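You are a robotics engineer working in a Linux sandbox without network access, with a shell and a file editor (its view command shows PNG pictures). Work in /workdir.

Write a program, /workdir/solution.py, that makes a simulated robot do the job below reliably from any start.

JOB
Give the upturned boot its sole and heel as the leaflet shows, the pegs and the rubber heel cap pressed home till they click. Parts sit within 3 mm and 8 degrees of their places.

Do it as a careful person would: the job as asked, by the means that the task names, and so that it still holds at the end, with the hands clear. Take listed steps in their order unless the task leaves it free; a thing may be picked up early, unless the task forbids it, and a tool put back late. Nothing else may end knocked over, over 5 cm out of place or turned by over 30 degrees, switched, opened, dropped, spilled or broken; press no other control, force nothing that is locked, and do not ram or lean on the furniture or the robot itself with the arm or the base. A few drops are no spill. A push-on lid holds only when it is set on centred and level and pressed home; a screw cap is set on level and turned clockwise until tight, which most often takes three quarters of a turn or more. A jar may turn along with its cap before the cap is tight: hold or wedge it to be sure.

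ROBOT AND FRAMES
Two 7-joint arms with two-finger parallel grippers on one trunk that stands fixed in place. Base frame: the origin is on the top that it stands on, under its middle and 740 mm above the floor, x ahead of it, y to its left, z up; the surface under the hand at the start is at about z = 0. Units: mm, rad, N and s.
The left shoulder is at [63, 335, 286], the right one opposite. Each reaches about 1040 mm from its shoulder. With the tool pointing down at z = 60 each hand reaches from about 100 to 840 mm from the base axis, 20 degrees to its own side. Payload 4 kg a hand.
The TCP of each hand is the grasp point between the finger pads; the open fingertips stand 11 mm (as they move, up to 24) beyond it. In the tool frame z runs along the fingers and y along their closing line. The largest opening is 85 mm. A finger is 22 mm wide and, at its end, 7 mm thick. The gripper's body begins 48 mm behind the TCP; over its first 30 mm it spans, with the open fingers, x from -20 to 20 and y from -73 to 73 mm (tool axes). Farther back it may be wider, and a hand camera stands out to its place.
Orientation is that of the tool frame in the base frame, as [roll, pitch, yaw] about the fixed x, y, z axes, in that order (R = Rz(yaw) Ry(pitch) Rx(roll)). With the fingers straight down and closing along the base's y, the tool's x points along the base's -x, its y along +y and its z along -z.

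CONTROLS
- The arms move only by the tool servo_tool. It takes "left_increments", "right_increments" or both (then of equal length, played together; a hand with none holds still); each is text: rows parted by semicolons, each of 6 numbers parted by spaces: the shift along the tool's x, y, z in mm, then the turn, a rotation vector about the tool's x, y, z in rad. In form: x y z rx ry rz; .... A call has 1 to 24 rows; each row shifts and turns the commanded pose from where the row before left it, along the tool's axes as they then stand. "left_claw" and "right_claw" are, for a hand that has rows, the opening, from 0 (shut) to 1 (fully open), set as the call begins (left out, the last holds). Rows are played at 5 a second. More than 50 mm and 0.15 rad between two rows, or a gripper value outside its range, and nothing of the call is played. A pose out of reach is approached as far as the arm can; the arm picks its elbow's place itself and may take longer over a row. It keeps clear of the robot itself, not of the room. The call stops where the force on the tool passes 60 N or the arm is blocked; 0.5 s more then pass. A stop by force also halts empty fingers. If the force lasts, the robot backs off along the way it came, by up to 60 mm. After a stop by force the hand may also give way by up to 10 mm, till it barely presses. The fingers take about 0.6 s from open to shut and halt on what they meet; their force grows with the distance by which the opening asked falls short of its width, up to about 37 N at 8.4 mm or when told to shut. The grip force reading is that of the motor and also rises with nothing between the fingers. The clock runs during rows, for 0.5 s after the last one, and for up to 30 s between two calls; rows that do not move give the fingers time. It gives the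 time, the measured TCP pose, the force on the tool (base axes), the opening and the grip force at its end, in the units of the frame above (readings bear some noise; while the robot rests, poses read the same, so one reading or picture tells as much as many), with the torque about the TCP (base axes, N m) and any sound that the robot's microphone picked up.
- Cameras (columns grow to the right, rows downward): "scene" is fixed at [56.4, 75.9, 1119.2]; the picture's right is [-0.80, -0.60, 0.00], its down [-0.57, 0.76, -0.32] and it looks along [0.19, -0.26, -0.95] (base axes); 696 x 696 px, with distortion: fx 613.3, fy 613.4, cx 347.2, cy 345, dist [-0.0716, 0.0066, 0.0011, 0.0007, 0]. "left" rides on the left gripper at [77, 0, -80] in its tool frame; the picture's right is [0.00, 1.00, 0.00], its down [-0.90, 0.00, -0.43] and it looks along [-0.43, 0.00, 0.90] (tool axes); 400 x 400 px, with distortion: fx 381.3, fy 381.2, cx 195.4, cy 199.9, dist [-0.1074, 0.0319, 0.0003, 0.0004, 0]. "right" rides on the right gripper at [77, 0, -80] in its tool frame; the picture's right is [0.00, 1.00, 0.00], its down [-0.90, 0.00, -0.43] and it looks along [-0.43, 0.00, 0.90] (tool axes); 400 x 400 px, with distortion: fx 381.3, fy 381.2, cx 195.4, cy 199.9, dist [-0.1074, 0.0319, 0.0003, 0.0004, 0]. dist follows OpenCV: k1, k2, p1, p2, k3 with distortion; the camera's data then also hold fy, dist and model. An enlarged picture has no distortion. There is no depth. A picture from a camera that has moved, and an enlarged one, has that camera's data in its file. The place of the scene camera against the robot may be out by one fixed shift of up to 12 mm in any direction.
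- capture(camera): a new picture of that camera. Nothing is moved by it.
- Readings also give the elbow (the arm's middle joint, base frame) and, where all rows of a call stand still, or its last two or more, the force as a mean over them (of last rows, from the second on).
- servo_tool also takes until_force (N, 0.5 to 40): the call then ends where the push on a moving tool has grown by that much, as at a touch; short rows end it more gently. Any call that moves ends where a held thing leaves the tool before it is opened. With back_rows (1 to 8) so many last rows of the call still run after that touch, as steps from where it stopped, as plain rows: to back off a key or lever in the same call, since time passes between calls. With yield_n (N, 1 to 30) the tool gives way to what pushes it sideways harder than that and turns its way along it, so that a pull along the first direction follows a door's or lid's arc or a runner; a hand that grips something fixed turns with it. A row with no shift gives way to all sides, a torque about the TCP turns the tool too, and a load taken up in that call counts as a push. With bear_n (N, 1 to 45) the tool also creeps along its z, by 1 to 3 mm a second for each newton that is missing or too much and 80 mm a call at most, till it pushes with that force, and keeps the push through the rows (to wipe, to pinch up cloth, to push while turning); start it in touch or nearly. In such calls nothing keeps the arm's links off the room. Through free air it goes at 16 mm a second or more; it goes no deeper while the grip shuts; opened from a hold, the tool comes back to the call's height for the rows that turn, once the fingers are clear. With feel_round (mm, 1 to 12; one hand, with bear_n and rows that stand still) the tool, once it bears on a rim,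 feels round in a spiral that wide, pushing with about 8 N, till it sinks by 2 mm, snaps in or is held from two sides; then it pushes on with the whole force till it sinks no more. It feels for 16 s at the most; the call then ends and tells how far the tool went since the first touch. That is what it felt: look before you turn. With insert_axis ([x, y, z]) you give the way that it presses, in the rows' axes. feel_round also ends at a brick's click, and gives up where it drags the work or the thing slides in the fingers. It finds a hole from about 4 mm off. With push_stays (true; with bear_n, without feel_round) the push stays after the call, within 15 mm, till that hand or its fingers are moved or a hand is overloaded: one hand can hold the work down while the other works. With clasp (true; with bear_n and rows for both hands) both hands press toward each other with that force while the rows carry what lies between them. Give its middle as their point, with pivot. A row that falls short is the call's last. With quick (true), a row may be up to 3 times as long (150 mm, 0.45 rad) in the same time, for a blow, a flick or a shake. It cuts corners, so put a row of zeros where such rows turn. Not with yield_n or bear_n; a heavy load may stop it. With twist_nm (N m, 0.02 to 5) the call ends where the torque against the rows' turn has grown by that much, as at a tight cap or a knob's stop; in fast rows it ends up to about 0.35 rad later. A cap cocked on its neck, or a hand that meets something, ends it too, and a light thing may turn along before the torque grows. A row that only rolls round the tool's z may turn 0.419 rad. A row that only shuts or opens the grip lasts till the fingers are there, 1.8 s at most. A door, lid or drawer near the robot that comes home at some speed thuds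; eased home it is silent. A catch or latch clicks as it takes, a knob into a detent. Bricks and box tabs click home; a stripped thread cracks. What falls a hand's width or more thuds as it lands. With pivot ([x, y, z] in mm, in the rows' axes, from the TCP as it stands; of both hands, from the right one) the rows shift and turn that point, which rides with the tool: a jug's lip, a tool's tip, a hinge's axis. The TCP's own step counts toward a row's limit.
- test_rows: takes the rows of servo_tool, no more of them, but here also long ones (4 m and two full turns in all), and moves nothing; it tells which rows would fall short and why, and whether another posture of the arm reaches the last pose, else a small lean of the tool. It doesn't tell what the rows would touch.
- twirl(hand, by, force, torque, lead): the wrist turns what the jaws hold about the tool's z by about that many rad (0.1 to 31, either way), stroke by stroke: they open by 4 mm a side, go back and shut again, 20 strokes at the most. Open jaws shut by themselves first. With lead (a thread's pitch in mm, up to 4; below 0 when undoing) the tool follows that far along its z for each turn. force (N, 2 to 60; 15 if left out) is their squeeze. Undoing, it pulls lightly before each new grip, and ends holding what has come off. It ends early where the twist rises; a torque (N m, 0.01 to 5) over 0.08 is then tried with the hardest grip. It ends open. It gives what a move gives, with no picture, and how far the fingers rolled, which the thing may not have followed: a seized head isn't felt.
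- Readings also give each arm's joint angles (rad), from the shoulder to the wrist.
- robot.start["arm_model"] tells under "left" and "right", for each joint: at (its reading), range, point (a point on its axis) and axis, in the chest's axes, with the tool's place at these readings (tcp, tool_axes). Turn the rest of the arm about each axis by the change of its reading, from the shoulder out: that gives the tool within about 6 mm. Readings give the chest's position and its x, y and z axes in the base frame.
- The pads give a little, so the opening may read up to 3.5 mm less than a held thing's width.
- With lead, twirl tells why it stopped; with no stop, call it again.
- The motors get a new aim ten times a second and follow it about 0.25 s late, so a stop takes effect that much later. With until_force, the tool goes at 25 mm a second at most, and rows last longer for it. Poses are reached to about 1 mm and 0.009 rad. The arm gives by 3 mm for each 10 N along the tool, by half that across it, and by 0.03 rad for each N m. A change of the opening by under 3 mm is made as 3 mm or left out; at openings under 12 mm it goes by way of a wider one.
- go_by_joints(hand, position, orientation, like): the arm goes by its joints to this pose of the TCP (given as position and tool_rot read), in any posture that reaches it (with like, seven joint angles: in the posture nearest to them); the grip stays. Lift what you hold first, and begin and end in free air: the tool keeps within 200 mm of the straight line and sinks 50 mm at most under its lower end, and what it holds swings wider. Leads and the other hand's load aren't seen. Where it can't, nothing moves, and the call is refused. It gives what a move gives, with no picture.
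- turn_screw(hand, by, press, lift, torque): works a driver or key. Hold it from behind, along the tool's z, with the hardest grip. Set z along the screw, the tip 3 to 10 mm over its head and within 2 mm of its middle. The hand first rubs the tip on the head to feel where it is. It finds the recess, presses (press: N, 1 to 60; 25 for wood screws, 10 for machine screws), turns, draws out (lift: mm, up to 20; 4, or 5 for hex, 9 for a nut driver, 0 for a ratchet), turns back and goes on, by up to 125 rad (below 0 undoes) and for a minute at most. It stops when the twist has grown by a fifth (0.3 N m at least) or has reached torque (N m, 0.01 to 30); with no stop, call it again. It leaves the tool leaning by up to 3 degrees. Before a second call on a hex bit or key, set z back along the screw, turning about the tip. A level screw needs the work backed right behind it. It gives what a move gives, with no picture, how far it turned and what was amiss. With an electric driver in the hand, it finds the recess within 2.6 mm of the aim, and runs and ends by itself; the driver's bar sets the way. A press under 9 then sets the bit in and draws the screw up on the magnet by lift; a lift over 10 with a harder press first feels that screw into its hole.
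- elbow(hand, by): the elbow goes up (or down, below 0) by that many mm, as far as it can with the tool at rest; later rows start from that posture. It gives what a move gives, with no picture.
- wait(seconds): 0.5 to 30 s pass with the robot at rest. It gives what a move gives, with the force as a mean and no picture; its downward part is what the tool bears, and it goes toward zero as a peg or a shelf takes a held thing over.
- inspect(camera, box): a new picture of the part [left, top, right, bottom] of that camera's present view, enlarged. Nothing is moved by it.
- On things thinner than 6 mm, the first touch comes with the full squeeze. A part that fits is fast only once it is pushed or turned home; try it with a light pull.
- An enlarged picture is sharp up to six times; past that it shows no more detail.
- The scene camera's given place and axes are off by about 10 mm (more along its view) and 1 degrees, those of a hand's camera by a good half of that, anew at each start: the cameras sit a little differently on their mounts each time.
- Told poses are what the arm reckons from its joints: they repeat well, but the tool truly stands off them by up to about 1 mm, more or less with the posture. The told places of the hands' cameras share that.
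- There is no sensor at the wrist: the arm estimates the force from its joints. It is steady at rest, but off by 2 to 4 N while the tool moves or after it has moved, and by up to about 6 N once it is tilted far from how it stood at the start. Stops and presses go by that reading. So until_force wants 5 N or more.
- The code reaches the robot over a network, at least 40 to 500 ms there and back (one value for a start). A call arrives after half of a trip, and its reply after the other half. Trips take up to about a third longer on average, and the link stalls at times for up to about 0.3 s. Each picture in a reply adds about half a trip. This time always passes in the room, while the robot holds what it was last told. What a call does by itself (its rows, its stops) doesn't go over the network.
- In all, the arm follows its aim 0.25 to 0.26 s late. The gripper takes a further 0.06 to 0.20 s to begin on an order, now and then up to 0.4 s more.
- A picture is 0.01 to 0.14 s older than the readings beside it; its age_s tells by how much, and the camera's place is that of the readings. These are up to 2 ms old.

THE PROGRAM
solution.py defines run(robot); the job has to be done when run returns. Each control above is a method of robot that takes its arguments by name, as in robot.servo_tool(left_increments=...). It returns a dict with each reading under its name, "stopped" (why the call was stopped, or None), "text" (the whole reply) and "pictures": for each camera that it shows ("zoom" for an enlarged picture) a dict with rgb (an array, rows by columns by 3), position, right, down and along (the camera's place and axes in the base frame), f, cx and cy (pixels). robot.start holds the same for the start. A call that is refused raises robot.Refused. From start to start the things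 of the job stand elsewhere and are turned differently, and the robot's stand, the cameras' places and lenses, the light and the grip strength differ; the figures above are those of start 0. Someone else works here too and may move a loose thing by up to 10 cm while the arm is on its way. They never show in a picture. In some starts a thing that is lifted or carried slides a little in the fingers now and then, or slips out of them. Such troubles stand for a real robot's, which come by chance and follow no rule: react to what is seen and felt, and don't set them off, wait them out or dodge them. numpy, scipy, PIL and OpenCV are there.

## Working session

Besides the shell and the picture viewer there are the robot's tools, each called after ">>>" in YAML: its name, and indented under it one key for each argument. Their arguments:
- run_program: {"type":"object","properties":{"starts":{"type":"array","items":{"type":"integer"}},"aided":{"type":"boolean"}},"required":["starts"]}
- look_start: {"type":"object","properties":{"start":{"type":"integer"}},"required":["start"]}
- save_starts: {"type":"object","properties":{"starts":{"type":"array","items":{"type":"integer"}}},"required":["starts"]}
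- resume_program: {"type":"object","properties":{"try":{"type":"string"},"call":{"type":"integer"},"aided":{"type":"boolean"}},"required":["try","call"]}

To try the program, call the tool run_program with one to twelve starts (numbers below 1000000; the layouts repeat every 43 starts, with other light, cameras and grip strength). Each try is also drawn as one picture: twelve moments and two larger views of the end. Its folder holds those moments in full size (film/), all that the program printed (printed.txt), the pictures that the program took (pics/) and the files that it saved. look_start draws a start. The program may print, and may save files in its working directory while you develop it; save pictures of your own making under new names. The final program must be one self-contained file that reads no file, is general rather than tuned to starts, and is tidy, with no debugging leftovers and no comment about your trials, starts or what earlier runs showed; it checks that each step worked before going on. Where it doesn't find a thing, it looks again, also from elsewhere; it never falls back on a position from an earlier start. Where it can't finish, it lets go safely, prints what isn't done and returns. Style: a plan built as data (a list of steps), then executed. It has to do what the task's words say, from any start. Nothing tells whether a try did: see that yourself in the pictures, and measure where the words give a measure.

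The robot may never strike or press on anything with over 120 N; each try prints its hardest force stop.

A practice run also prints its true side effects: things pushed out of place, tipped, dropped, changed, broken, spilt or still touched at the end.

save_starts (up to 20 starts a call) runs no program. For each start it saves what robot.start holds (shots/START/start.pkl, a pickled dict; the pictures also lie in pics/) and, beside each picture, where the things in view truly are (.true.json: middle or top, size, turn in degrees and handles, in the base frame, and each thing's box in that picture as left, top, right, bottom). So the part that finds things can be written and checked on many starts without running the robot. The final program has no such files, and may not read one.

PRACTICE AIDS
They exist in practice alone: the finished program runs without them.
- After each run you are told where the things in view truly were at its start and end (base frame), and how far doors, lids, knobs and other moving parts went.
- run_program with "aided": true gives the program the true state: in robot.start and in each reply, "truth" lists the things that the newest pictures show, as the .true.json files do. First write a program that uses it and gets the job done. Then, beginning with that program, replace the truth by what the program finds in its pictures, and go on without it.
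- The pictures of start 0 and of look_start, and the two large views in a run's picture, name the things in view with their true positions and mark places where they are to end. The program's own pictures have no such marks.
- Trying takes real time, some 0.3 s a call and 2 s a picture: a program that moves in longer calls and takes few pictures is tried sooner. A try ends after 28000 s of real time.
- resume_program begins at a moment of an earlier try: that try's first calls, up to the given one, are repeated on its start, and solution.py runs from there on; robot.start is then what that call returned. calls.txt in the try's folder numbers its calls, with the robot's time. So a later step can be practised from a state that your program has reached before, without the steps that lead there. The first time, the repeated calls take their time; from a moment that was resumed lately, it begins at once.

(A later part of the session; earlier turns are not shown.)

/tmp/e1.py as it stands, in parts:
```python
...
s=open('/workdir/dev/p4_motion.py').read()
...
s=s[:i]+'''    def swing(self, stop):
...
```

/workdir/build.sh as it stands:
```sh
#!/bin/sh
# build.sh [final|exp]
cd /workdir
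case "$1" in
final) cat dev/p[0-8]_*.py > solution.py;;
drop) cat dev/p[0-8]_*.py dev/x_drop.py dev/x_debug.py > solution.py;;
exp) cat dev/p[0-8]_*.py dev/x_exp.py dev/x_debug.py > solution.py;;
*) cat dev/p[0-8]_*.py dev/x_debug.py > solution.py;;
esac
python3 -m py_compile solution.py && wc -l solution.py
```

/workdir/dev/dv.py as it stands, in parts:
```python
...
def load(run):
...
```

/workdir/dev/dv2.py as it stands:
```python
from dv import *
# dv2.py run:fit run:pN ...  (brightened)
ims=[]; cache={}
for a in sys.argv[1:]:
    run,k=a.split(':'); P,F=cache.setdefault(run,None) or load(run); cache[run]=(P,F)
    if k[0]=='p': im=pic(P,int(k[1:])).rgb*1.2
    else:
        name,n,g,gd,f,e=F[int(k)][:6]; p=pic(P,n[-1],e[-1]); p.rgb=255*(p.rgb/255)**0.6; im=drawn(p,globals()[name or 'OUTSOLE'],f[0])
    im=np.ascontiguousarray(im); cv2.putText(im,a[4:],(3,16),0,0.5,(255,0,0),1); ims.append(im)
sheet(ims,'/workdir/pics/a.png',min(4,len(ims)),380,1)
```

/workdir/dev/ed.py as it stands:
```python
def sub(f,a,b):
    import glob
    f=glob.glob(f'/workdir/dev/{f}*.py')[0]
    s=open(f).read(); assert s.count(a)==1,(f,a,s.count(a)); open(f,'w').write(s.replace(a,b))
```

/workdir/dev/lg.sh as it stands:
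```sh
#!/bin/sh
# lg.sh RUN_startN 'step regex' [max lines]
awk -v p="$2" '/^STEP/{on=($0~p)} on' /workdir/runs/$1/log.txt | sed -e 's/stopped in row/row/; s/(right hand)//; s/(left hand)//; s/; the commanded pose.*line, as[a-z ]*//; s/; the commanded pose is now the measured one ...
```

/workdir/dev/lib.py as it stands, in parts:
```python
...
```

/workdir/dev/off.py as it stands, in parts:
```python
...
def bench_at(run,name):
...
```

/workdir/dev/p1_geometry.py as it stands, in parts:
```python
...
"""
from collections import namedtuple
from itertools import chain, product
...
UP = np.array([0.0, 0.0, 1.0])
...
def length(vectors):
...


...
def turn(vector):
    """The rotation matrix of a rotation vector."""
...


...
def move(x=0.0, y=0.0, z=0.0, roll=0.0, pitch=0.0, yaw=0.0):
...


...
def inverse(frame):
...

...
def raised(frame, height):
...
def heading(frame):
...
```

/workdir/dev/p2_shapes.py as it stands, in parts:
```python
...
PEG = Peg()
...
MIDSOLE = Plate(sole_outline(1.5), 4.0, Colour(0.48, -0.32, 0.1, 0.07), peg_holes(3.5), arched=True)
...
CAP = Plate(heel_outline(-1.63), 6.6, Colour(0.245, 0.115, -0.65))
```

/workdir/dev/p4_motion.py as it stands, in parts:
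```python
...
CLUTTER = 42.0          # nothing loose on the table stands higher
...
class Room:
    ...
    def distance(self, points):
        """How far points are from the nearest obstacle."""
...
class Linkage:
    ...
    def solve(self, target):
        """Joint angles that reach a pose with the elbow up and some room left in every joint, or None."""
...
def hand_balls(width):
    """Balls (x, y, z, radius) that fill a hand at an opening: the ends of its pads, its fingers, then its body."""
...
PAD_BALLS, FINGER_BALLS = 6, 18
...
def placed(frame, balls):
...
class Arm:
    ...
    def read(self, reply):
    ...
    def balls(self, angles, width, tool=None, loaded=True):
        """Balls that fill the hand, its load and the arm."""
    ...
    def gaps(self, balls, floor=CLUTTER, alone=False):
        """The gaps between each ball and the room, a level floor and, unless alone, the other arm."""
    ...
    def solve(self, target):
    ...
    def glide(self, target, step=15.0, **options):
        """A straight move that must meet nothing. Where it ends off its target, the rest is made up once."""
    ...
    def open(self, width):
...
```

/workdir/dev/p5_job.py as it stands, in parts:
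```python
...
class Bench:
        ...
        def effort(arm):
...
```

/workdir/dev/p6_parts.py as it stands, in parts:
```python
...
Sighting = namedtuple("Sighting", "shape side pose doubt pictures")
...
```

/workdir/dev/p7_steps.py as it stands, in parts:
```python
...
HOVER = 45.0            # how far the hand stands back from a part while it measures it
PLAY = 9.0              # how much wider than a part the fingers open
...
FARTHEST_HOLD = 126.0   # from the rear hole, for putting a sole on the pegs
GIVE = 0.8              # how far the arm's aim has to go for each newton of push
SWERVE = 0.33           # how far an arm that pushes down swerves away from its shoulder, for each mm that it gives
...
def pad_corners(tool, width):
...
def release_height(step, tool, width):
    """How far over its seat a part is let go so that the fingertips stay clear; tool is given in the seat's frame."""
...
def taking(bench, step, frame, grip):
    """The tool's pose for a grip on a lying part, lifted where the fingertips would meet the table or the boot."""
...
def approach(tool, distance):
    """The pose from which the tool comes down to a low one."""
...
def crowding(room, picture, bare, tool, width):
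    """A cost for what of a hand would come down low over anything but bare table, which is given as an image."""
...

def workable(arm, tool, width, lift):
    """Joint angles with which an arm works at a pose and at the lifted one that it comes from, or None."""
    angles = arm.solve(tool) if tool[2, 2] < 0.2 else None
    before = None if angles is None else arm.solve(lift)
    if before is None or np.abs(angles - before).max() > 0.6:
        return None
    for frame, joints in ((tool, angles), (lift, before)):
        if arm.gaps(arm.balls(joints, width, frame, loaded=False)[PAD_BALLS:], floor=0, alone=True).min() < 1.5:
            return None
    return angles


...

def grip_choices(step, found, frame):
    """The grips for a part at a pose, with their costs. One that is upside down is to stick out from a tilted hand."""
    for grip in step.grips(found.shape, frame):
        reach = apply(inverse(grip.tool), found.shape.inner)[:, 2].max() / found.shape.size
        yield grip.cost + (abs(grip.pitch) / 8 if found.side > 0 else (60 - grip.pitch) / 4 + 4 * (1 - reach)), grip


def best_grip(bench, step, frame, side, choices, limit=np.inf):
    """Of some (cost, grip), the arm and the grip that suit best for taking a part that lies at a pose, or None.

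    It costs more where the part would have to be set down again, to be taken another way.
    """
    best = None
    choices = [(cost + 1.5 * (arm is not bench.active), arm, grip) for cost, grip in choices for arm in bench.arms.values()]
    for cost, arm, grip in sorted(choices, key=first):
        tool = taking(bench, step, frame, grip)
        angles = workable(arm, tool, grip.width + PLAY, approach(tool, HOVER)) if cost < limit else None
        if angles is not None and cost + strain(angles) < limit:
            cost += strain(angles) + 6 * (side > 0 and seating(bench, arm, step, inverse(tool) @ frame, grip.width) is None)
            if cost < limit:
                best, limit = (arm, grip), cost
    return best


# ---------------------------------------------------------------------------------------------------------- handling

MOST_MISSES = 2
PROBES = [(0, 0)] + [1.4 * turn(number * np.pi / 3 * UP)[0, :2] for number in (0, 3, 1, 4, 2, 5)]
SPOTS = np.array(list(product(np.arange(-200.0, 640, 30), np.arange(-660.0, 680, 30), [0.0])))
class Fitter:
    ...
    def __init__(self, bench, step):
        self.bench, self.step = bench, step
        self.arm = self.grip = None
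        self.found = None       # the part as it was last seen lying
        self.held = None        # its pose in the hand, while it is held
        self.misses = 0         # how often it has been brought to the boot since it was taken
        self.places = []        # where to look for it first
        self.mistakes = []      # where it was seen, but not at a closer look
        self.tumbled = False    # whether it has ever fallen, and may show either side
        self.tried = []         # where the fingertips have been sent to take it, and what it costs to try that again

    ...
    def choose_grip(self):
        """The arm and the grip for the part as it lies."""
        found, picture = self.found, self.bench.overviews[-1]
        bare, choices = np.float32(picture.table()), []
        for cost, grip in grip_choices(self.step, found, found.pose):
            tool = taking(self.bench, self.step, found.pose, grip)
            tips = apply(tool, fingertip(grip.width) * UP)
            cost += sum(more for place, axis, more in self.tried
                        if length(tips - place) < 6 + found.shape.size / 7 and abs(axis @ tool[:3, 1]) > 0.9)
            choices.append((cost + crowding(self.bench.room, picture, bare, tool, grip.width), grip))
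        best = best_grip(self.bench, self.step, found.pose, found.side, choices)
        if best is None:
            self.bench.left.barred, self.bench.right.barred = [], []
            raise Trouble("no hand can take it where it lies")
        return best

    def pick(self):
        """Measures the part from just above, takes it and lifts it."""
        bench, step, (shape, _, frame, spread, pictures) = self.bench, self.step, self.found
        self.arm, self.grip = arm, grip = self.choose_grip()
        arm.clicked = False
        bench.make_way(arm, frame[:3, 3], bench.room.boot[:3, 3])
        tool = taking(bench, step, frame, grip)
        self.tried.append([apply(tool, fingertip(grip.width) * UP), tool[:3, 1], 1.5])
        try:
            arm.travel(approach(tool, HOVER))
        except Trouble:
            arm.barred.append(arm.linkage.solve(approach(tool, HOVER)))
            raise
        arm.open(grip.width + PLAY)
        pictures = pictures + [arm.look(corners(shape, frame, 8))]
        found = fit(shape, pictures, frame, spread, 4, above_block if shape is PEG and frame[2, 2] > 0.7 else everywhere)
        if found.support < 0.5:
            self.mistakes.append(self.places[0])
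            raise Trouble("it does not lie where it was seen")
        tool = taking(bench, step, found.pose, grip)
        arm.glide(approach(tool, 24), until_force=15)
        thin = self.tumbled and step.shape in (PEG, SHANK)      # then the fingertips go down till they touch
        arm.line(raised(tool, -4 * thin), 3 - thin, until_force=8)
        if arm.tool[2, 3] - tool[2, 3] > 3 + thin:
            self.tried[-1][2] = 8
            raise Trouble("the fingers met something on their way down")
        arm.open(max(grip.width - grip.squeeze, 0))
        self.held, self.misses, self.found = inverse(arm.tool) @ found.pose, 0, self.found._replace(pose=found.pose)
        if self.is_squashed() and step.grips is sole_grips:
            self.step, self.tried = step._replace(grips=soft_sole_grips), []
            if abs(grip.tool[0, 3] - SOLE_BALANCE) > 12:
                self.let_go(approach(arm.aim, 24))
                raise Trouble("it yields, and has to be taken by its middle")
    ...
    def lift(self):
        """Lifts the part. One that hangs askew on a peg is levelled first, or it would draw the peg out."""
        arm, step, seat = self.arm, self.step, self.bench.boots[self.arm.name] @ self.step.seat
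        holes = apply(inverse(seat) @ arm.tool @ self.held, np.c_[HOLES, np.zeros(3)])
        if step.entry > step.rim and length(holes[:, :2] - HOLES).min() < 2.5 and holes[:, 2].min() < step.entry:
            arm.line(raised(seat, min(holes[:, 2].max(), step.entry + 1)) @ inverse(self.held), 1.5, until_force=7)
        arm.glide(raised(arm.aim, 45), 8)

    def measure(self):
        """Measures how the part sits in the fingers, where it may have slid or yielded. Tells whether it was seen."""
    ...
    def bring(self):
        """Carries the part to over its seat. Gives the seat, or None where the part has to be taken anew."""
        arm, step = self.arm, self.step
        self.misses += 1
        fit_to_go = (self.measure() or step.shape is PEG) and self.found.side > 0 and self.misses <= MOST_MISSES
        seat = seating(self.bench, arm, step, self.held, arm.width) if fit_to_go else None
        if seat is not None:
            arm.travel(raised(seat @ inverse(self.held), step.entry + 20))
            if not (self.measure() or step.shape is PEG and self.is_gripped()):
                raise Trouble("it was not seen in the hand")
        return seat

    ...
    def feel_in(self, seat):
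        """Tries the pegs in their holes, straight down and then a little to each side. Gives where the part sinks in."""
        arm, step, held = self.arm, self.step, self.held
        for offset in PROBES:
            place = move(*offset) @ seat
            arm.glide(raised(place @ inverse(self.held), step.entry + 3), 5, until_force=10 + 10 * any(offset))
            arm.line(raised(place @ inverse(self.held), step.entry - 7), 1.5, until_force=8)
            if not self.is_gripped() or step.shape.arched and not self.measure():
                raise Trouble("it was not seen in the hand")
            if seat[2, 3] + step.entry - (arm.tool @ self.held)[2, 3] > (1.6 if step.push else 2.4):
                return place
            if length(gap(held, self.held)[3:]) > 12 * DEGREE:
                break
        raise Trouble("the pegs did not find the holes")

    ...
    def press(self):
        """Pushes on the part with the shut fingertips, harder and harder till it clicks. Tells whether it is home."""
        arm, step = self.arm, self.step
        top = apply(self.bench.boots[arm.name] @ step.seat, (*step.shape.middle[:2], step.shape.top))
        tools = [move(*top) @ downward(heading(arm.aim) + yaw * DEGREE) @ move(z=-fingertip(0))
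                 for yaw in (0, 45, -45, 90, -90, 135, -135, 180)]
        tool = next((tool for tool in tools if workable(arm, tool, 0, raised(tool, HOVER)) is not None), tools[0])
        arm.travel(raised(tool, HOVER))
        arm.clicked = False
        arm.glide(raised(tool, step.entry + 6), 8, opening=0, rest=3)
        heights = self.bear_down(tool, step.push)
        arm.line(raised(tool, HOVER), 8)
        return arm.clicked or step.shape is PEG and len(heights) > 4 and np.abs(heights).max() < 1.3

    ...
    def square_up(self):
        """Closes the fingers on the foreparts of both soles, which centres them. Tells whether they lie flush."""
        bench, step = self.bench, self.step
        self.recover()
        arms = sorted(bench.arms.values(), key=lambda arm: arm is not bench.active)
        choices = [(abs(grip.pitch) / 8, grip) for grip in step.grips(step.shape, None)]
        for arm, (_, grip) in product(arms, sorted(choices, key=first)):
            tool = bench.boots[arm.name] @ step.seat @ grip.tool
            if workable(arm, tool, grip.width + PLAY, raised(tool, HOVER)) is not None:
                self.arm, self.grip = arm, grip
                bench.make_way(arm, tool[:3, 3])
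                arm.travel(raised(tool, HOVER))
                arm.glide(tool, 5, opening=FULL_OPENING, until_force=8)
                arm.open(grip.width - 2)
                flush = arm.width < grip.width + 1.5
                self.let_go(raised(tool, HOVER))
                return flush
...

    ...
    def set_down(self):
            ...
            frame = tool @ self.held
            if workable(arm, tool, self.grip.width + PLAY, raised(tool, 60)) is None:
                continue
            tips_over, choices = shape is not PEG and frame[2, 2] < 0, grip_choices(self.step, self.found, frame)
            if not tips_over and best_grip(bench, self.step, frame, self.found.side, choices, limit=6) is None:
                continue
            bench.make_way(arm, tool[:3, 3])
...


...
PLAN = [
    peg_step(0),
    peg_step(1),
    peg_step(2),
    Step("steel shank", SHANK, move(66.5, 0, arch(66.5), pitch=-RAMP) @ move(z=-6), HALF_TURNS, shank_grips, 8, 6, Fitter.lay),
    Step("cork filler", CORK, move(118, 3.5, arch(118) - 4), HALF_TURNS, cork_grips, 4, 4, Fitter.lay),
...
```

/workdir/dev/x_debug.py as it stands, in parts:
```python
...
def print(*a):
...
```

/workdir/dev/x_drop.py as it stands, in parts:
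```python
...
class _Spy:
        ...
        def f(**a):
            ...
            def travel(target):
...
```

View /workdir/pics/a.png

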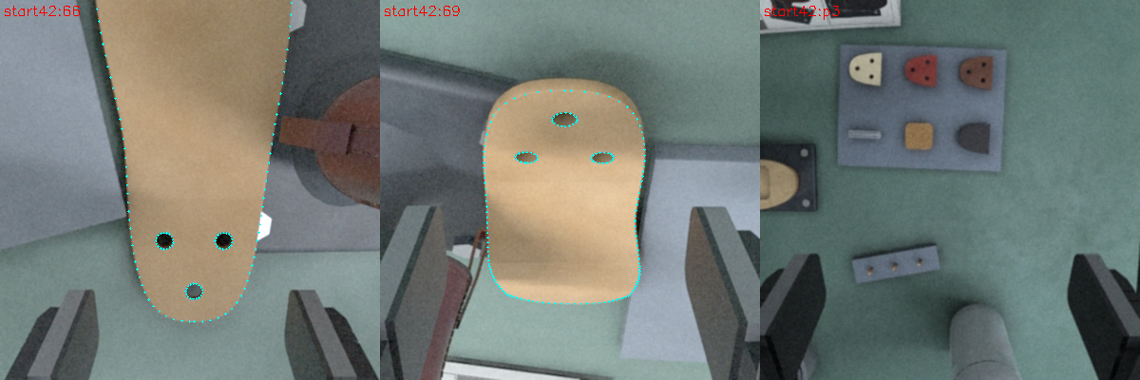

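```bash
cd /workdir/dev; cat > t7.py <<'E'
from off import *
np.set_printoptions(precision=2,suppress=True,linewidth=200)
st=pickle.load(open('/workdir/runs/070_start7/states.pkl','rb'))[0]
for name in ('red heel lift','rubber heel cap'):
  b=bench_at('070_start7',name); step=[s for s in PLAN if s.name==name][0]; print(name,[(n,a['barred']) for n,a in st[name]['arms'].items()])
  for arm in b.arms.values():
    for g in step.grips(step.shape,None):
        if abs(g.pitch)>10: continue
        tool=b.boots[arm.name]@step.seat@g.tool; a=arm.solve(tool); a2=arm.solve(raised(tool,step.entry+20))
        if a is not None and a2 is not None:
            gs=[arm.gaps(arm.balls(q,g.width+PLAY,t,loaded=False)[PAD_BALLS:],floor=0,alone=True) for q,t in ((a,tool),(a2,raised(tool,step.entry+20)))]
            print(arm.name,g.pitch,g.cost,round(np.degrees(heading(g.tool))),a,[(round(x.min(),1),int(x.min(0).argmin())+6) for x in gs])
E
python3 t7.py | cut -c1-200 | tail -26;  ../dev/lg.sh 070_start7 'midsole' 60 260 | grep -E "REF|>>>|grip" | head -14
```

```text
right -10 4 180 [1.62 0.47 0.02 1.68 0.12 1.12 0.69] [(np.float64(-18.1), 35), (np.float64(-15.6), 35)]
rubber heel cap [('left', []), ('right', [array([ 1.21,  0.83, -0.01,  1.41, -0.02,  0.93, -0.71]), array([ 1.21,  0.83, -0.01,  1.41, -0.02,  0.93, -0.71]), array([ 1.2 ,  0.83, -0.01,  1.42, -0.02, 
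left 0 0.0 90 [ 1.51  0.01 -0.    2.29  0.    0.84 -2.3 ] [(np.float64(15.4), 27), (np.float64(16.3), 27)]
left 10 0.0 90 [ 1.66  0.1   0.    2.2   0.14  0.97 -2.53] [(np.float64(-15.9), 38), (np.float64(-14.8), 38)]
left -10 0.0 90 [ 1.32 -0.06  0.01  2.37 -0.22  0.75 -1.95] [(np.float64(15.8), 14), (np.float64(33.5), 27)]
left 0 0.0 -90 [ 1.51  0.01 -0.    2.29  0.    0.84  0.84] [(np.float64(-22.5), 23), (np.float64(-21.6), 23)]
left 10 0.0 -90 [ 1.32 -0.06  0.01  2.37 -0.22  0.75  1.19] [(np.float64(-4.9), 23), (np.float64(-3.9), 23)]
left -10 0.0 -90 [1.66 0.1  0.   2.2  0.14 0.97 0.62] [(np.float64(-37.5), 23), (np.float64(-36.7), 23)]
left 0 4 0 [ 1.49  0.03 -0.    2.27  0.    0.84 -0.7 ] [(np.float64(15.5), 12), (np.float64(16.9), 11)]
left 10 4 0 [ 1.65 -0.06 -0.    2.37  0.2   0.73 -1.01] [(np.float64(15.6), 12), (np.float64(17.1), 11)]
left -10 4 0 [ 1.36  0.13 -0.01  2.17 -0.11  0.99 -0.51] [(np.float64(15.7), 14), (np.float64(18.1), 11)]
left 0 4 180 [ 1.49  0.03 -0.    2.27  0.    0.84  2.44] [(np.float64(15.5), 8), (np.float64(16.9), 17)]
left 10 4 180 [ 1.36  0.13 -0.01  2.17 -0.11  0.99  2.63] [(np.float64(15.7), 6), (np.float64(18.1), 17)]
left -10 4 180 [ 1.65 -0.06 -0.    2.37  0.2   0.73  2.13] [(np.float64(15.6), 8), (np.float64(17.1), 17)]
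right 0 0.0 90 [ 1.54  0.4  -0.    1.77  0.    0.97 -0.75] [(np.float64(3.9), 36), (np.float64(4.7), 36)]
right 10 0.0 90 [ 1.65  0.33  0.02  1.89  0.17  0.81 -0.95] [(np.float64(-30.3), 37), (np.float64(-29.2), 37)]
right -10 0.0 90 [ 1.45  0.48 -0.02  1.64 -0.11  1.16 -0.62] [(np.float64(16.3), 14), (np.float64(33.0), 35)]
right 0 0.0 -90 [ 1.54  0.4  -0.    1.77  0.    0.97  2.39] [(np.float64(-22.0), 23), (np.float64(-21.0), 23)]
right 10 0.0 -90 [ 1.45  0.48 -0.02  1.64 -0.11  1.16  2.52] [(np.float64(-4.3), 23), (np.float64(-3.4), 23)]
right -10 0.0 -90 [1.65 0.33 0.02 1.9  0.17 0.81 2.19] [(np.float64(-36.9), 23), (np.float64(-36.1), 23)]
right 0 4 0 [ 1.52  0.38 -0.    1.79  0.    0.96 -2.31] [(np.float64(8.8), 36), (np.float64(9.8), 36)]
right 10 4 0 [ 1.62  0.46  0.02  1.67  0.12  1.14 -2.45] [(np.float64(-17.8), 35), (np.float64(-15.6), 35)]
right -10 4 0 [ 1.4   0.32 -0.03  1.9  -0.18  0.82 -2.09] [(np.float64(16.1), 14), (np.float64(18.5), 11)]
right 0 4 180 [ 1.52  0.38 -0.    1.79  0.    0.96  0.84] [(np.float64(8.8), 36), (np.float64(9.8), 36)]
right 10 4 180 [ 1.4   0.32 -0.03  1.9  -0.18  0.82  1.05] [(np.float64(16.1), 6), (np.float64(18.5), 17)]
right -10 4 180 [1.62 0.46 0.02 1.67 0.12 1.14 0.69] [(np.float64(-17.8), 35), (np.float64(-15.6), 35)]
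 grip right (14.00 0.02 19.64 | 180.00 0.00 180.00) pitch 0 cost 0.0 side 1 cpu 0.1
>>> refused
 REFUSED the right arm refused a move: it found no way there; nothing moved (179.50 133.00 203.90 | 179.91 -20.23 75.11) [ 1.33 0.3 0.01 1.94 0. 0.56 -0.01] {'position': array([246.51, 184.92, 66.5 ]), 'orientation': array([3.14, 0.03, 0.48]), 'like': array([ 
>>> refused
 REFUSED the right arm refused a move: it found no way there; nothing moved (213.90 167.80 141.60 | -176.53 -8.59 51.11) [ 1.26 0.56 -0. 1.68 -0. 0.74 -0.37] {'position': array([246.51, 184.92, 66.5 ]), 'orientation': array([3.14, 0.03, 0.48]), 'like': array([
>>> leather midsole: the right arm took another posture than was planned
>>> refused
 REFUSED the right arm refused a move: it found no way there; nothing moved (246.60 184.80 84.10 | 179.91 2.01 27.62) [ 1.77 1.07 1.18 1.43 -1. 1.34 -0.04] {'position': array([183.72, 132.18, 204.35]), 'orientation': array([ 3.14, -0.35, 1.53]), 'like': array(
 grip right (14.00 0.02 19.64 | 180.00 0.00 0.00) pitch 0 cost 0.0 side 1 cpu 0.1
>>> refused
 REFUSED the right arm refused a move: it found no way there; nothing moved (183.70 132.30 204.00 | 179.68 -19.88 87.72) [ 1.21 0.31 -0.05 1.92 -0.13 0.58 0.38] {'position': array([246.53, 184.88, 66.48]), 'orientation': array([ 3.14, -0.03, -2.66]), 'like': a
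>>> refused
 REFUSED the right arm refused a move: it found no way there; nothing moved (236.10 180.90 92.90 | 177.33 -1.03 -172.52) [ 1.18 0.74 -0.07 1.5 0.01 0.87 2.04] {'position': array([246.53, 184.88, 66.48]), 'orientation': array([ 3.14, -0.03, -2.66]), 'like': arr
>>> leather midsole: the right arm took another posture than was planned
```

```bash
cd /workdir; dev/lg.sh 070_start38 'brown' 2000 330 | sed -n '/drop/,$p' | head -22 | cut -c1-300; grep -n "60 N\|passed" runs/070_start38/log.txt | cut -c1-300 | head -3
```

```text
>>> brown heel lift: drop
 r travel t748 #400 [ 450.1 -161.2 117.2] err [-0.18 0.57 0.49 -0.02 -0. -0.18] w28.8/0 F[ 1. -2. 1.] stops so far: 1, the hardest at 60 N
 r line t750 #401 [ 450.1 -161.2 117.2] err [-0.13 0.49 0.51 -0.02 -0. -0.18] w85.1/0 F[ 2. -2. 1.] {'opening': 85.0} stops so far: 1, the hardest at 60 N
 r travel t753 #403 [298.5 37.6 262.4] err [ 0.07 0.16 0.05 -0.05 -0. 0.22] w85.1/0 F[ 1. -3. 1.] stops so far: 1, the hardest at 60 N
 r travel t756 #405 [ 452.4 -260. 128.6] err [-0.97 0.18 0.42 -0.09 -0.12 -0. ] w85.1/0 F[ 1. -2. 1.] stops so far: 1, the hardest at 60 N
 r travel t761 #407 [545.5 36.5 279.6] err [ 0.42 -0.37 -0.5 -0.07 0.11 0.14] w85.1/0 F[ 2. -2. -0.] stops so far: 1, the hardest at 60 N
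 r travel t765 #409 [ 259.8 -226.4 279.6] err [-0.34 0.15 -0.04 0.02 -0. 0.19] w85.1/0 F[ 3. -2. 0.] stops so far: 1, the hardest at 60 N
 r travel t768 #411 [ 449.7 -479.2 279.6] err [ 0.35 0.11 0.21 0.01 -0.06 -0.09] w85.1/0 F[ 1. -1. 1.] stops so far: 1, the hardest at 60 N
 l travel t772 #413 [306.2 204.6 296.3] err [ 0.19 -0.38 0.33 -0.04 -0.12 0.02] w72.5/0 F[-2. 3. -0.] stops so far: 1, the hardest at 60 N
 l line t774 #414 [306.2 204.6 296.3] err [ 0.15 -0.38 0.42 -0.1 -0.12 0.02] w85.1/0 F[-2. 3. -0.] {'opening': 85.0} stops so far: 1, the hardest at 60 N
 l travel t778 #416 [ 77.1 54.3 296.3] err [-0.41 0.27 0.22 0.07 -0.12 0.06] w85.1/0 F[-1. 3. -1.] stops so far: 1, the hardest at 60 N
 r travel t780 #418 [ 183.1 -478.8 279.6] err [-0.01 0.03 0.51 0.12 0.23 -0.07] w85.1/0 F[1. 0. 1.] stops so far: 1, the hardest at 60 N
 route right 5 cpu 0.5
 route right 5 cpu 0.5
 r travel t793 #424 [ -8.9 -201.4 268.1] err [ 0.39 -0.15 -0.06 0.09 0. 0.22] w85.1/0 F[ 1. -1. 0.] stops so far: 1, the hardest at 60 N
 l travel t798 #426 [525.7 357.1 296.3] err [-0.38 -0.13 0.44 0.09 -0.23 0. ] w85.1/0 F[-2. 2. -2.] stops so far: 1, the hardest at 60 N
 r travel t808 #429 [342.9 -47.3 400. ] err [ 0.34 -0.07 -0.24 0.02 -0.03 0.08] w85.1/0 F[ 2. -1. 0.] stops so far: 1, the hardest at 60 N
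 route left 9 cpu 4.3
 route left 9 cpu 3.8
 l travel t839 #437 [-215.4 -92. 238.5] err [74.59 20.56 -3.16 0.52 -0.1 -4.95] w85.1/0 F[-2. 2. -0.] stopped : the arm was blocked (arm near the robot's body) stops so far: 2, the hardest at 60 N
>>> brown heel lift: the left arm was stopped on its way: stopped : the arm was blocked (arm near the robot's body)
 r travel t844 #438 [ 447.8 -152.3 117.2] err [-0.31 -0.09 0.23 -0.12 -0.29 -0.23] w85.1/0 F[ 1. -2. 1.] stops so far: 2, the hardest at 60 N
162:  r line t307 #149 [ 401.4 -127.4   34.3] err [-0.89 -0.64 -2.27  0.1   0.08  0.  ] w4.8/39 F[2. 0. 0.] {'opening': 0.0} stopped in row 3 (right hand): the force on the tool passed its limit at 60 N (the readings are from after the stop); the commanded pose is now the me stops so far: 1, the har
163:  r line t309 #150 [ 402.  -127.    81.7] err [0.08 0.11 0.66 0.   0.   0.  ] w4.8/40 F[ 1. -0. -1.]   stops so far: 1, the hardest at 60 N
165:  r travel t313 #153 [316.  43. 202.] err [ 116.47  -79.73 -101.99  -27.32   -9.61  -57.44] w0.0/35 F[ 1.  0. -1.]  stopped (right hand): the held thing left the tool; the commanded pose is now the measured one heard: thud stops so far: 1, the hardest at 60 N
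```

```bash
cd /workdir/dev; python3 - <<'E'
from dv import *
P,F=load('070_start38')
print([i for i,p in enumerate(P) if p['tool'] is not None and length(p['tool'][:3,3]-[450.1,-161.2,117.2])<12])
P,F=load('070_start42')
print([(i,f[1],round(f[4][2],2)) for i,f in enumerate(F) if f[0]=='SHANK'][3:12])
E
```

```text
[114, 125, 138, 163, 180, 204]
[(39, [43], np.float64(0.96)), (40, [46], np.float64(0.94)), (41, [47], np.float64(1.0)), (43, [49], np.float64(1.0)), (44, [50], np.float64(1.0)), (46, [52], np.float64(0.95)), (47, [53], np.float64(0.98)), (49, [55], np.float64(0.86)), (50, [56], np.float64(0.82))]
```

```bash
cd /workdir/dev; python3 dv2.py 070_start38:p114 070_start38:p125 070_start42:p46 070_start42:41; ./lg.sh 070_start42 shank 200 150 | grep -E "grip|FORCE"
```

```text
 grip right (0.00 0.00 23.65 | 180.00 0.00 0.00) pitch 0 cost 0.0 side 1 cpu 0.0
 FORCED DROP at (387.50 -148.80 161.40 | 168.68 13.01 87.78)
 grip right (15.84 -0.00 20.85 | 180.00 -60.00 180.00) pitch 60 cost 0.0 side -1 cpu 0.1
 r line t323 #155 [ 457.7 -145.6 27.1] err [ 7.64 0.13 -17.28 0.06 -0.1 0.11] w20.7/0 F[ 4. 1. -2.] u8 row 12 : FORCE
 grip right (1.84 -0.00 20.85 | 180.00 -60.00 180.00) pitch 60 cost 3.0 side -1 cpu 0.1
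 r line t340 #165 [ 453.7 -159.6 27. ] err [ 5.75 0.72 -15.13 -0.14 0.22 -0.04] w20.7/0 F[ 3. 0. -2.] u8 row 12 : FORCE
 grip left (29.84 -0.00 20.85 | 180.00 -60.00 180.00) pitch 60 cost 3.0 side -1 cpu 0.0
 l line t377 #179 [ 460.3 -132.3 26. ] err [ 8.8 -0.61 -17.66 -0.08 0.23 0.04] w20.7/0 F[-2. -0. 3.] u8 row 11 : FORCE
 grip right (15.84 -0.00 20.85 | 180.00 -60.00 180.00) pitch 60 cost 0.0 side -1 cpu 0.0
 r line t416 #192 [ 456.7 -145.1 27.3] err [ 7.19 -0.13 -17.25 0.22 0.24 0.1 ] w21.1/0 F[ 5. 2. -1.] u8 row 11 : FORCE
 grip right (1.84 -0.00 20.85 | 180.00 -60.00 180.00) pitch 60 cost 3.0 side -1 cpu 0.2
 r line t433 #202 [ 452.4 -159.5 27. ] err [ 5.36 -0.01 -11.69 0.05 0.21 0.52] w21.1/0 F[4. 0. 0.] u8 row 14 : FORCE
 grip left (29.84 -0.00 20.85 | 180.00 -60.00 180.00) pitch 60 cost 3.0 side -1 cpu 0.1
 l line t470 #216 [ 460.4 -133.2 26.3] err [ 4.11 -0.01 -10.39 0.12 0.22 0.07] w20.7/0 F[-2. 1. 2.] u8 row 15 : FORCE
```

View /workdir/pics/a.png

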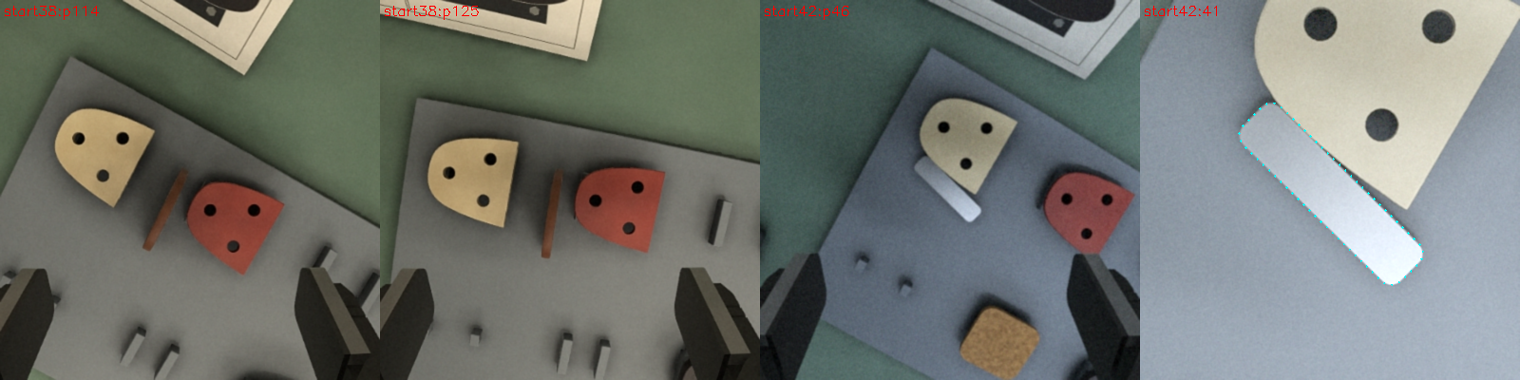

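```bash
cd /workdir/dev; cat > /tmp/e1.py <<'E'
from ed import *
s=open('/workdir/dev/p7_steps.py').read()
i=s.index('def workable('); j=s.index('def grip_choices(')
s=s[:i]+'''def effort(arm, tool, width, lift):
    """A cost for an arm's work at a pose and at the lifted one that it comes from; infinite where it cannot do it.

    It grows with the twist of the joints, and where the arm comes near anything.
    """
    angles = arm.solve(tool) if tool[2, 2] < 0.2 else None
    before = None if angles is None else arm.solve(lift)
    if before is None or np.abs(angles - before).max() > 0.6:
        return np.inf
    for frame, joints in ((lift, before), (tool, angles)):
        gaps = arm.gaps(arm.balls(joints, width, frame, loaded=False), floor=0, alone=True)
        if gaps[:, PAD_BALLS:].min() < 1.5:
            return np.inf
    return 0.25 * abs(angles[6]) + abs(angles[2]) + abs(angles[4]) + max(25 - gaps[0, FINGER_BALLS:].min(), 0) / 6


def seating(bench, arm, step, held, width):
    """The effort and the pose on the boot, of all that look alike, with which an arm puts a held part most handily."""
    choices = [(np.inf, None)]
    for twin in step.twins:
        seat, grasp = bench.boots[arm.name] @ step.seat @ twin, twin @ inverse(held)
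        height, tool = release_height(step, grasp, width), seat @ inverse(held)
        if height <= (0 if step.shape is PEG else step.entry + 2) and pad_corners(grasp, width)[:, 0].mean() < FARTHEST_HOLD:
            choices.append((effort(arm, raised(tool, height), width + PLAY, raised(tool, step.entry + 20)), seat))
    return min(choices, key=first)


'''+s[j:]
i=s.index('def best_grip('); j=s.index('# ---',i)
s=s[:i]+'''def best_grip(bench, step, frame, side, choices, limit=np.inf):
    """Of some (cost, arm, grip), the arm and the grip that suit best for taking a part that lies at a pose, or None.

    It costs more where the part would have to be set down again, to be taken another way.
    """
    best = None
    for cost, arm, grip in sorted(choices, key=first):
        if cost < limit:
            tool = taking(bench, step, frame, grip)
            cost += 1.5 * (arm is not bench.active) + effort(arm, tool, grip.width + PLAY, approach(tool, HOVER))
        if cost < limit and side > 0:
            cost += min(seating(bench, arm, step, inverse(tool) @ frame, grip.width)[0] / 2, REGRIP)
        if cost < limit:
            best, limit = (arm, grip), cost
    return best


'''+s[j:]
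open('/workdir/dev/p7_steps.py','w').write(s)
sub('p7','GIVE = 0.8 ','REGRIP = 7.0            # the cost of having to set a part down and take it again\nGIVE = 0.8 ')
sub('p7','''        self.tried = []         #''','''        self.used = Counter()   # how often each arm has set out to take it with each grip
        self.tried = []         #''')
sub('p1','import namedtuple','import Counter, namedtuple')
sub('p7','''            choices.append((cost + crowding(self.bench.room, picture, bare, tool, grip.width), grip))
''','''            cost += crowding(self.bench.room, picture, bare, tool, grip.width)
            choices += [(cost + 2 * self.used[arm, grip.tool.tobytes()], arm, grip) for arm in self.bench.arms.values()]
''')
sub('p7','''        try:
            arm.travel(approach(tool, HOVER))
        except Trouble:
            arm.barred.append(arm.linkage.solve(approach(tool, HOVER)))
            raise
''','''        self.used[arm, grip.tool.tobytes()] += 1
        arm.travel(approach(tool, HOVER))
''')
sub('p7',"self.tried[-1][2] = 8","self.tried[-1][2] = 15")
sub('p7',"seat = seating(self.bench, arm, step, self.held, arm.width) if fit_to_go else None","seat = seating(self.bench, arm, step, self.held, arm.width)[1] if fit_to_go else None")
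sub('p7',"if workable(arm, tool, 0, raised(tool, HOVER)) is not None), tools[0])","if effort(arm, tool, 0, raised(tool, HOVER)) < np.inf), tools[0])")
sub('p7',"if workable(arm, tool, grip.width + PLAY, raised(tool, HOVER)) is not None:","if effort(arm, tool, grip.width + PLAY, raised(tool, HOVER)) < np.inf:")
sub('p7','''            if workable(arm, tool, self.grip.width + PLAY, raised(tool, 60)) is None:
                continue
            tips_over, choices = shape is not PEG and frame[2, 2] < 0, grip_choices(self.step, self.found, frame)
            if not tips_over and best_grip(bench, self.step, frame, self.found.side, choices, limit=6) is None:
''','''            if effort(arm, tool, self.grip.width + PLAY, raised(tool, 60)) == np.inf:
                continue
            tips_over = shape is not PEG and frame[2, 2] < 0
            choices = [(cost, taker, grip) for cost, grip in grip_choices(self.step, self.found, frame)
                       for taker in bench.arms.values()]
            if not tips_over and best_grip(bench, self.step, frame, self.found.side, choices, limit=REGRIP) is None:
''')
sub('p7','''        """Lifts the part. One that hangs askew on a peg is levelled first, or it would draw the peg out."""
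''','''        """Lifts the part. One that hangs askew on a peg is levelled first, or it would draw the peg out; one that lies
        under the boot is drawn out from there."""
''')
sub('p7','''        arm.glide(raised(arm.aim, 45), 8)

''','''        balls = placed(arm.aim, np.vstack([arm.load, hand_balls(arm.width)]))
        ways = np.c_[PROBES, np.zeros(len(PROBES))] * 30 / PROBE_STEP
        gaps = [min(np.min(self.bench.room.distance(balls[:, :3] + way + 45 * UP) - balls[:, 3]), 15) for way in ways]
        top = move(*ways[np.argmax(gaps) * (balls[:, 2].min() < CLUTTER)] + 45 * UP) @ arm.aim
        if length((top - arm.aim)[:2, 3]) > 1:
            arm.glide(raised(arm.aim, 10), 5)
            arm.glide(raised(top, -22), 8, until_force=15)
        arm.glide(top, 8)

''')
sub('p7','''PROBES = [(0, 0)] + [1.4 * turn(number * np.pi / 3 * UP)[0, :2] for number in (0, 3, 1, 4, 2, 5)]''',
'''AROUND = np.array([np.zeros(3)] + [turn(number * np.pi / 3 * UP)[0] for number in (0, 3, 1, 4, 2, 5)])''')
sub('p7','''        for offset in PROBES:''','''        for offset in 1.4 * AROUND:''')
sub('p7','''        ways = np.c_[PROBES, np.zeros(len(PROBES))] * 30 / PROBE_STEP
        gaps = [min(np.min(self.bench.room.distance(balls[:, :3] + way + 45 * UP) - balls[:, 3]), 15) for way in ways]
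        top = move(*ways[np.argmax(gaps) * (balls[:, 2].min() < CLUTTER)] + 45 * UP) @ arm.aim
''','''        ways = 30 * AROUND * (balls[:, 2].min() < CLUTTER) + 45 * UP
        gaps = [min(np.min(self.bench.room.distance(balls[:, :3] + way) - balls[:, 3]), 10) for way in ways]
        top = move(*ways[np.argmax(gaps)]) @ arm.aim
''')
E
PYTHONPATH=. python3 /tmp/e1.py; grep -n "workable\|strain\|PROBES" p*.py x_d*.py; cd ..; ./build.sh; cd dev; cat > t8.py <<'E'
from off import *
import time
for run,name in (('070_start7','rubber heel cap'),('070_start7','leather midsole'),('070_start42','leather midsole'),('070_start39','peg 1')):
    b=bench_at(run,name); step=[s for s in PLAN if s.name==name][0]
    P,F=load(run); nm={CAP:'CAP',MIDSOLE:'MIDSOLE',PEG:'PEG'}[step.shape]
    f=[f for f in F if f[0]==nm and len(f[1])==(1 if nm=='PEG' else 2)][0]; frame=f[4][0]
    found=Sighting(step.shape,1,frame,None,[]); t=time.time()
    arm,g=best_grip(b,step,frame,1,[(c,a,g) for c,g in grip_choices(step,found,frame) for a in b.arms.values()])
    print(run,name,arm.name,g.pitch,g.cost,g.tool[:3,3].round(),round(time.time()-t,1))
    balls=placed(frame,np.c_[step.shape.inner[::4],np.full(len(step.shape.inner[::4]),4)])
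    print([round(np.min(b.room.distance(balls[:,:3]+w)-4)) for w in 30*AROUND+45*UP])
E
python3 t8.py
```

```text
1930 solution.py
070_start7 rubber heel cap right -10 0.0 [13. -1. 24.] 0.1
[160, 148, 178, 169, 155, 183, 139]
070_start7 leather midsole right 10 0 [13.  0. 21.] 0.1
[-2, 14, -23, -10, 6, -31, 9]
070_start42 leather midsole right -10 0 [15.  0. 21.] 0.1
[-6, -6, -4, -30, 21, -29, 20]
070_start39 peg 1 right 0 0.0 [ 0.  0. 39.] 0.3
[75, 66, 94, 93, 66, 105, 47]
```

```bash
cd /workdir; ls; cat build.sh; wc -l dev/p*.py dev/x_*.py
```

```text
__pycache__
build.sh
dev
log.txt
pics
runs
shots
solution.py
start0
tmp_montage.py
#!/bin/sh
# build.sh [final|exp]
cd /workdir
case "$1" in
final) cat dev/p[0-8]_*.py > solution.py;;
drop) cat dev/p[0-8]_*.py dev/x_drop.py dev/x_debug.py > solution.py;;
exp) cat dev/p[0-8]_*.py dev/x_exp.py dev/x_debug.py > solution.py;;
*) cat dev/p[0-8]_*.py dev/x_debug.py > solution.py;;
esac
python3 -m py_compile solution.py && wc -l solution.py
   101 dev/p1_geometry.py
   138 dev/p2_shapes.py
   280 dev/p3_vision.py
   389 dev/p4_motion.py
   149 dev/p5_job.py
   149 dev/p6_parts.py
   561 dev/p7_steps.py
    51 dev/p8_run.py
   112 dev/x_debug.py
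    77 dev/x_drop.py
    16 dev/x_exp.py
  2023 total
```

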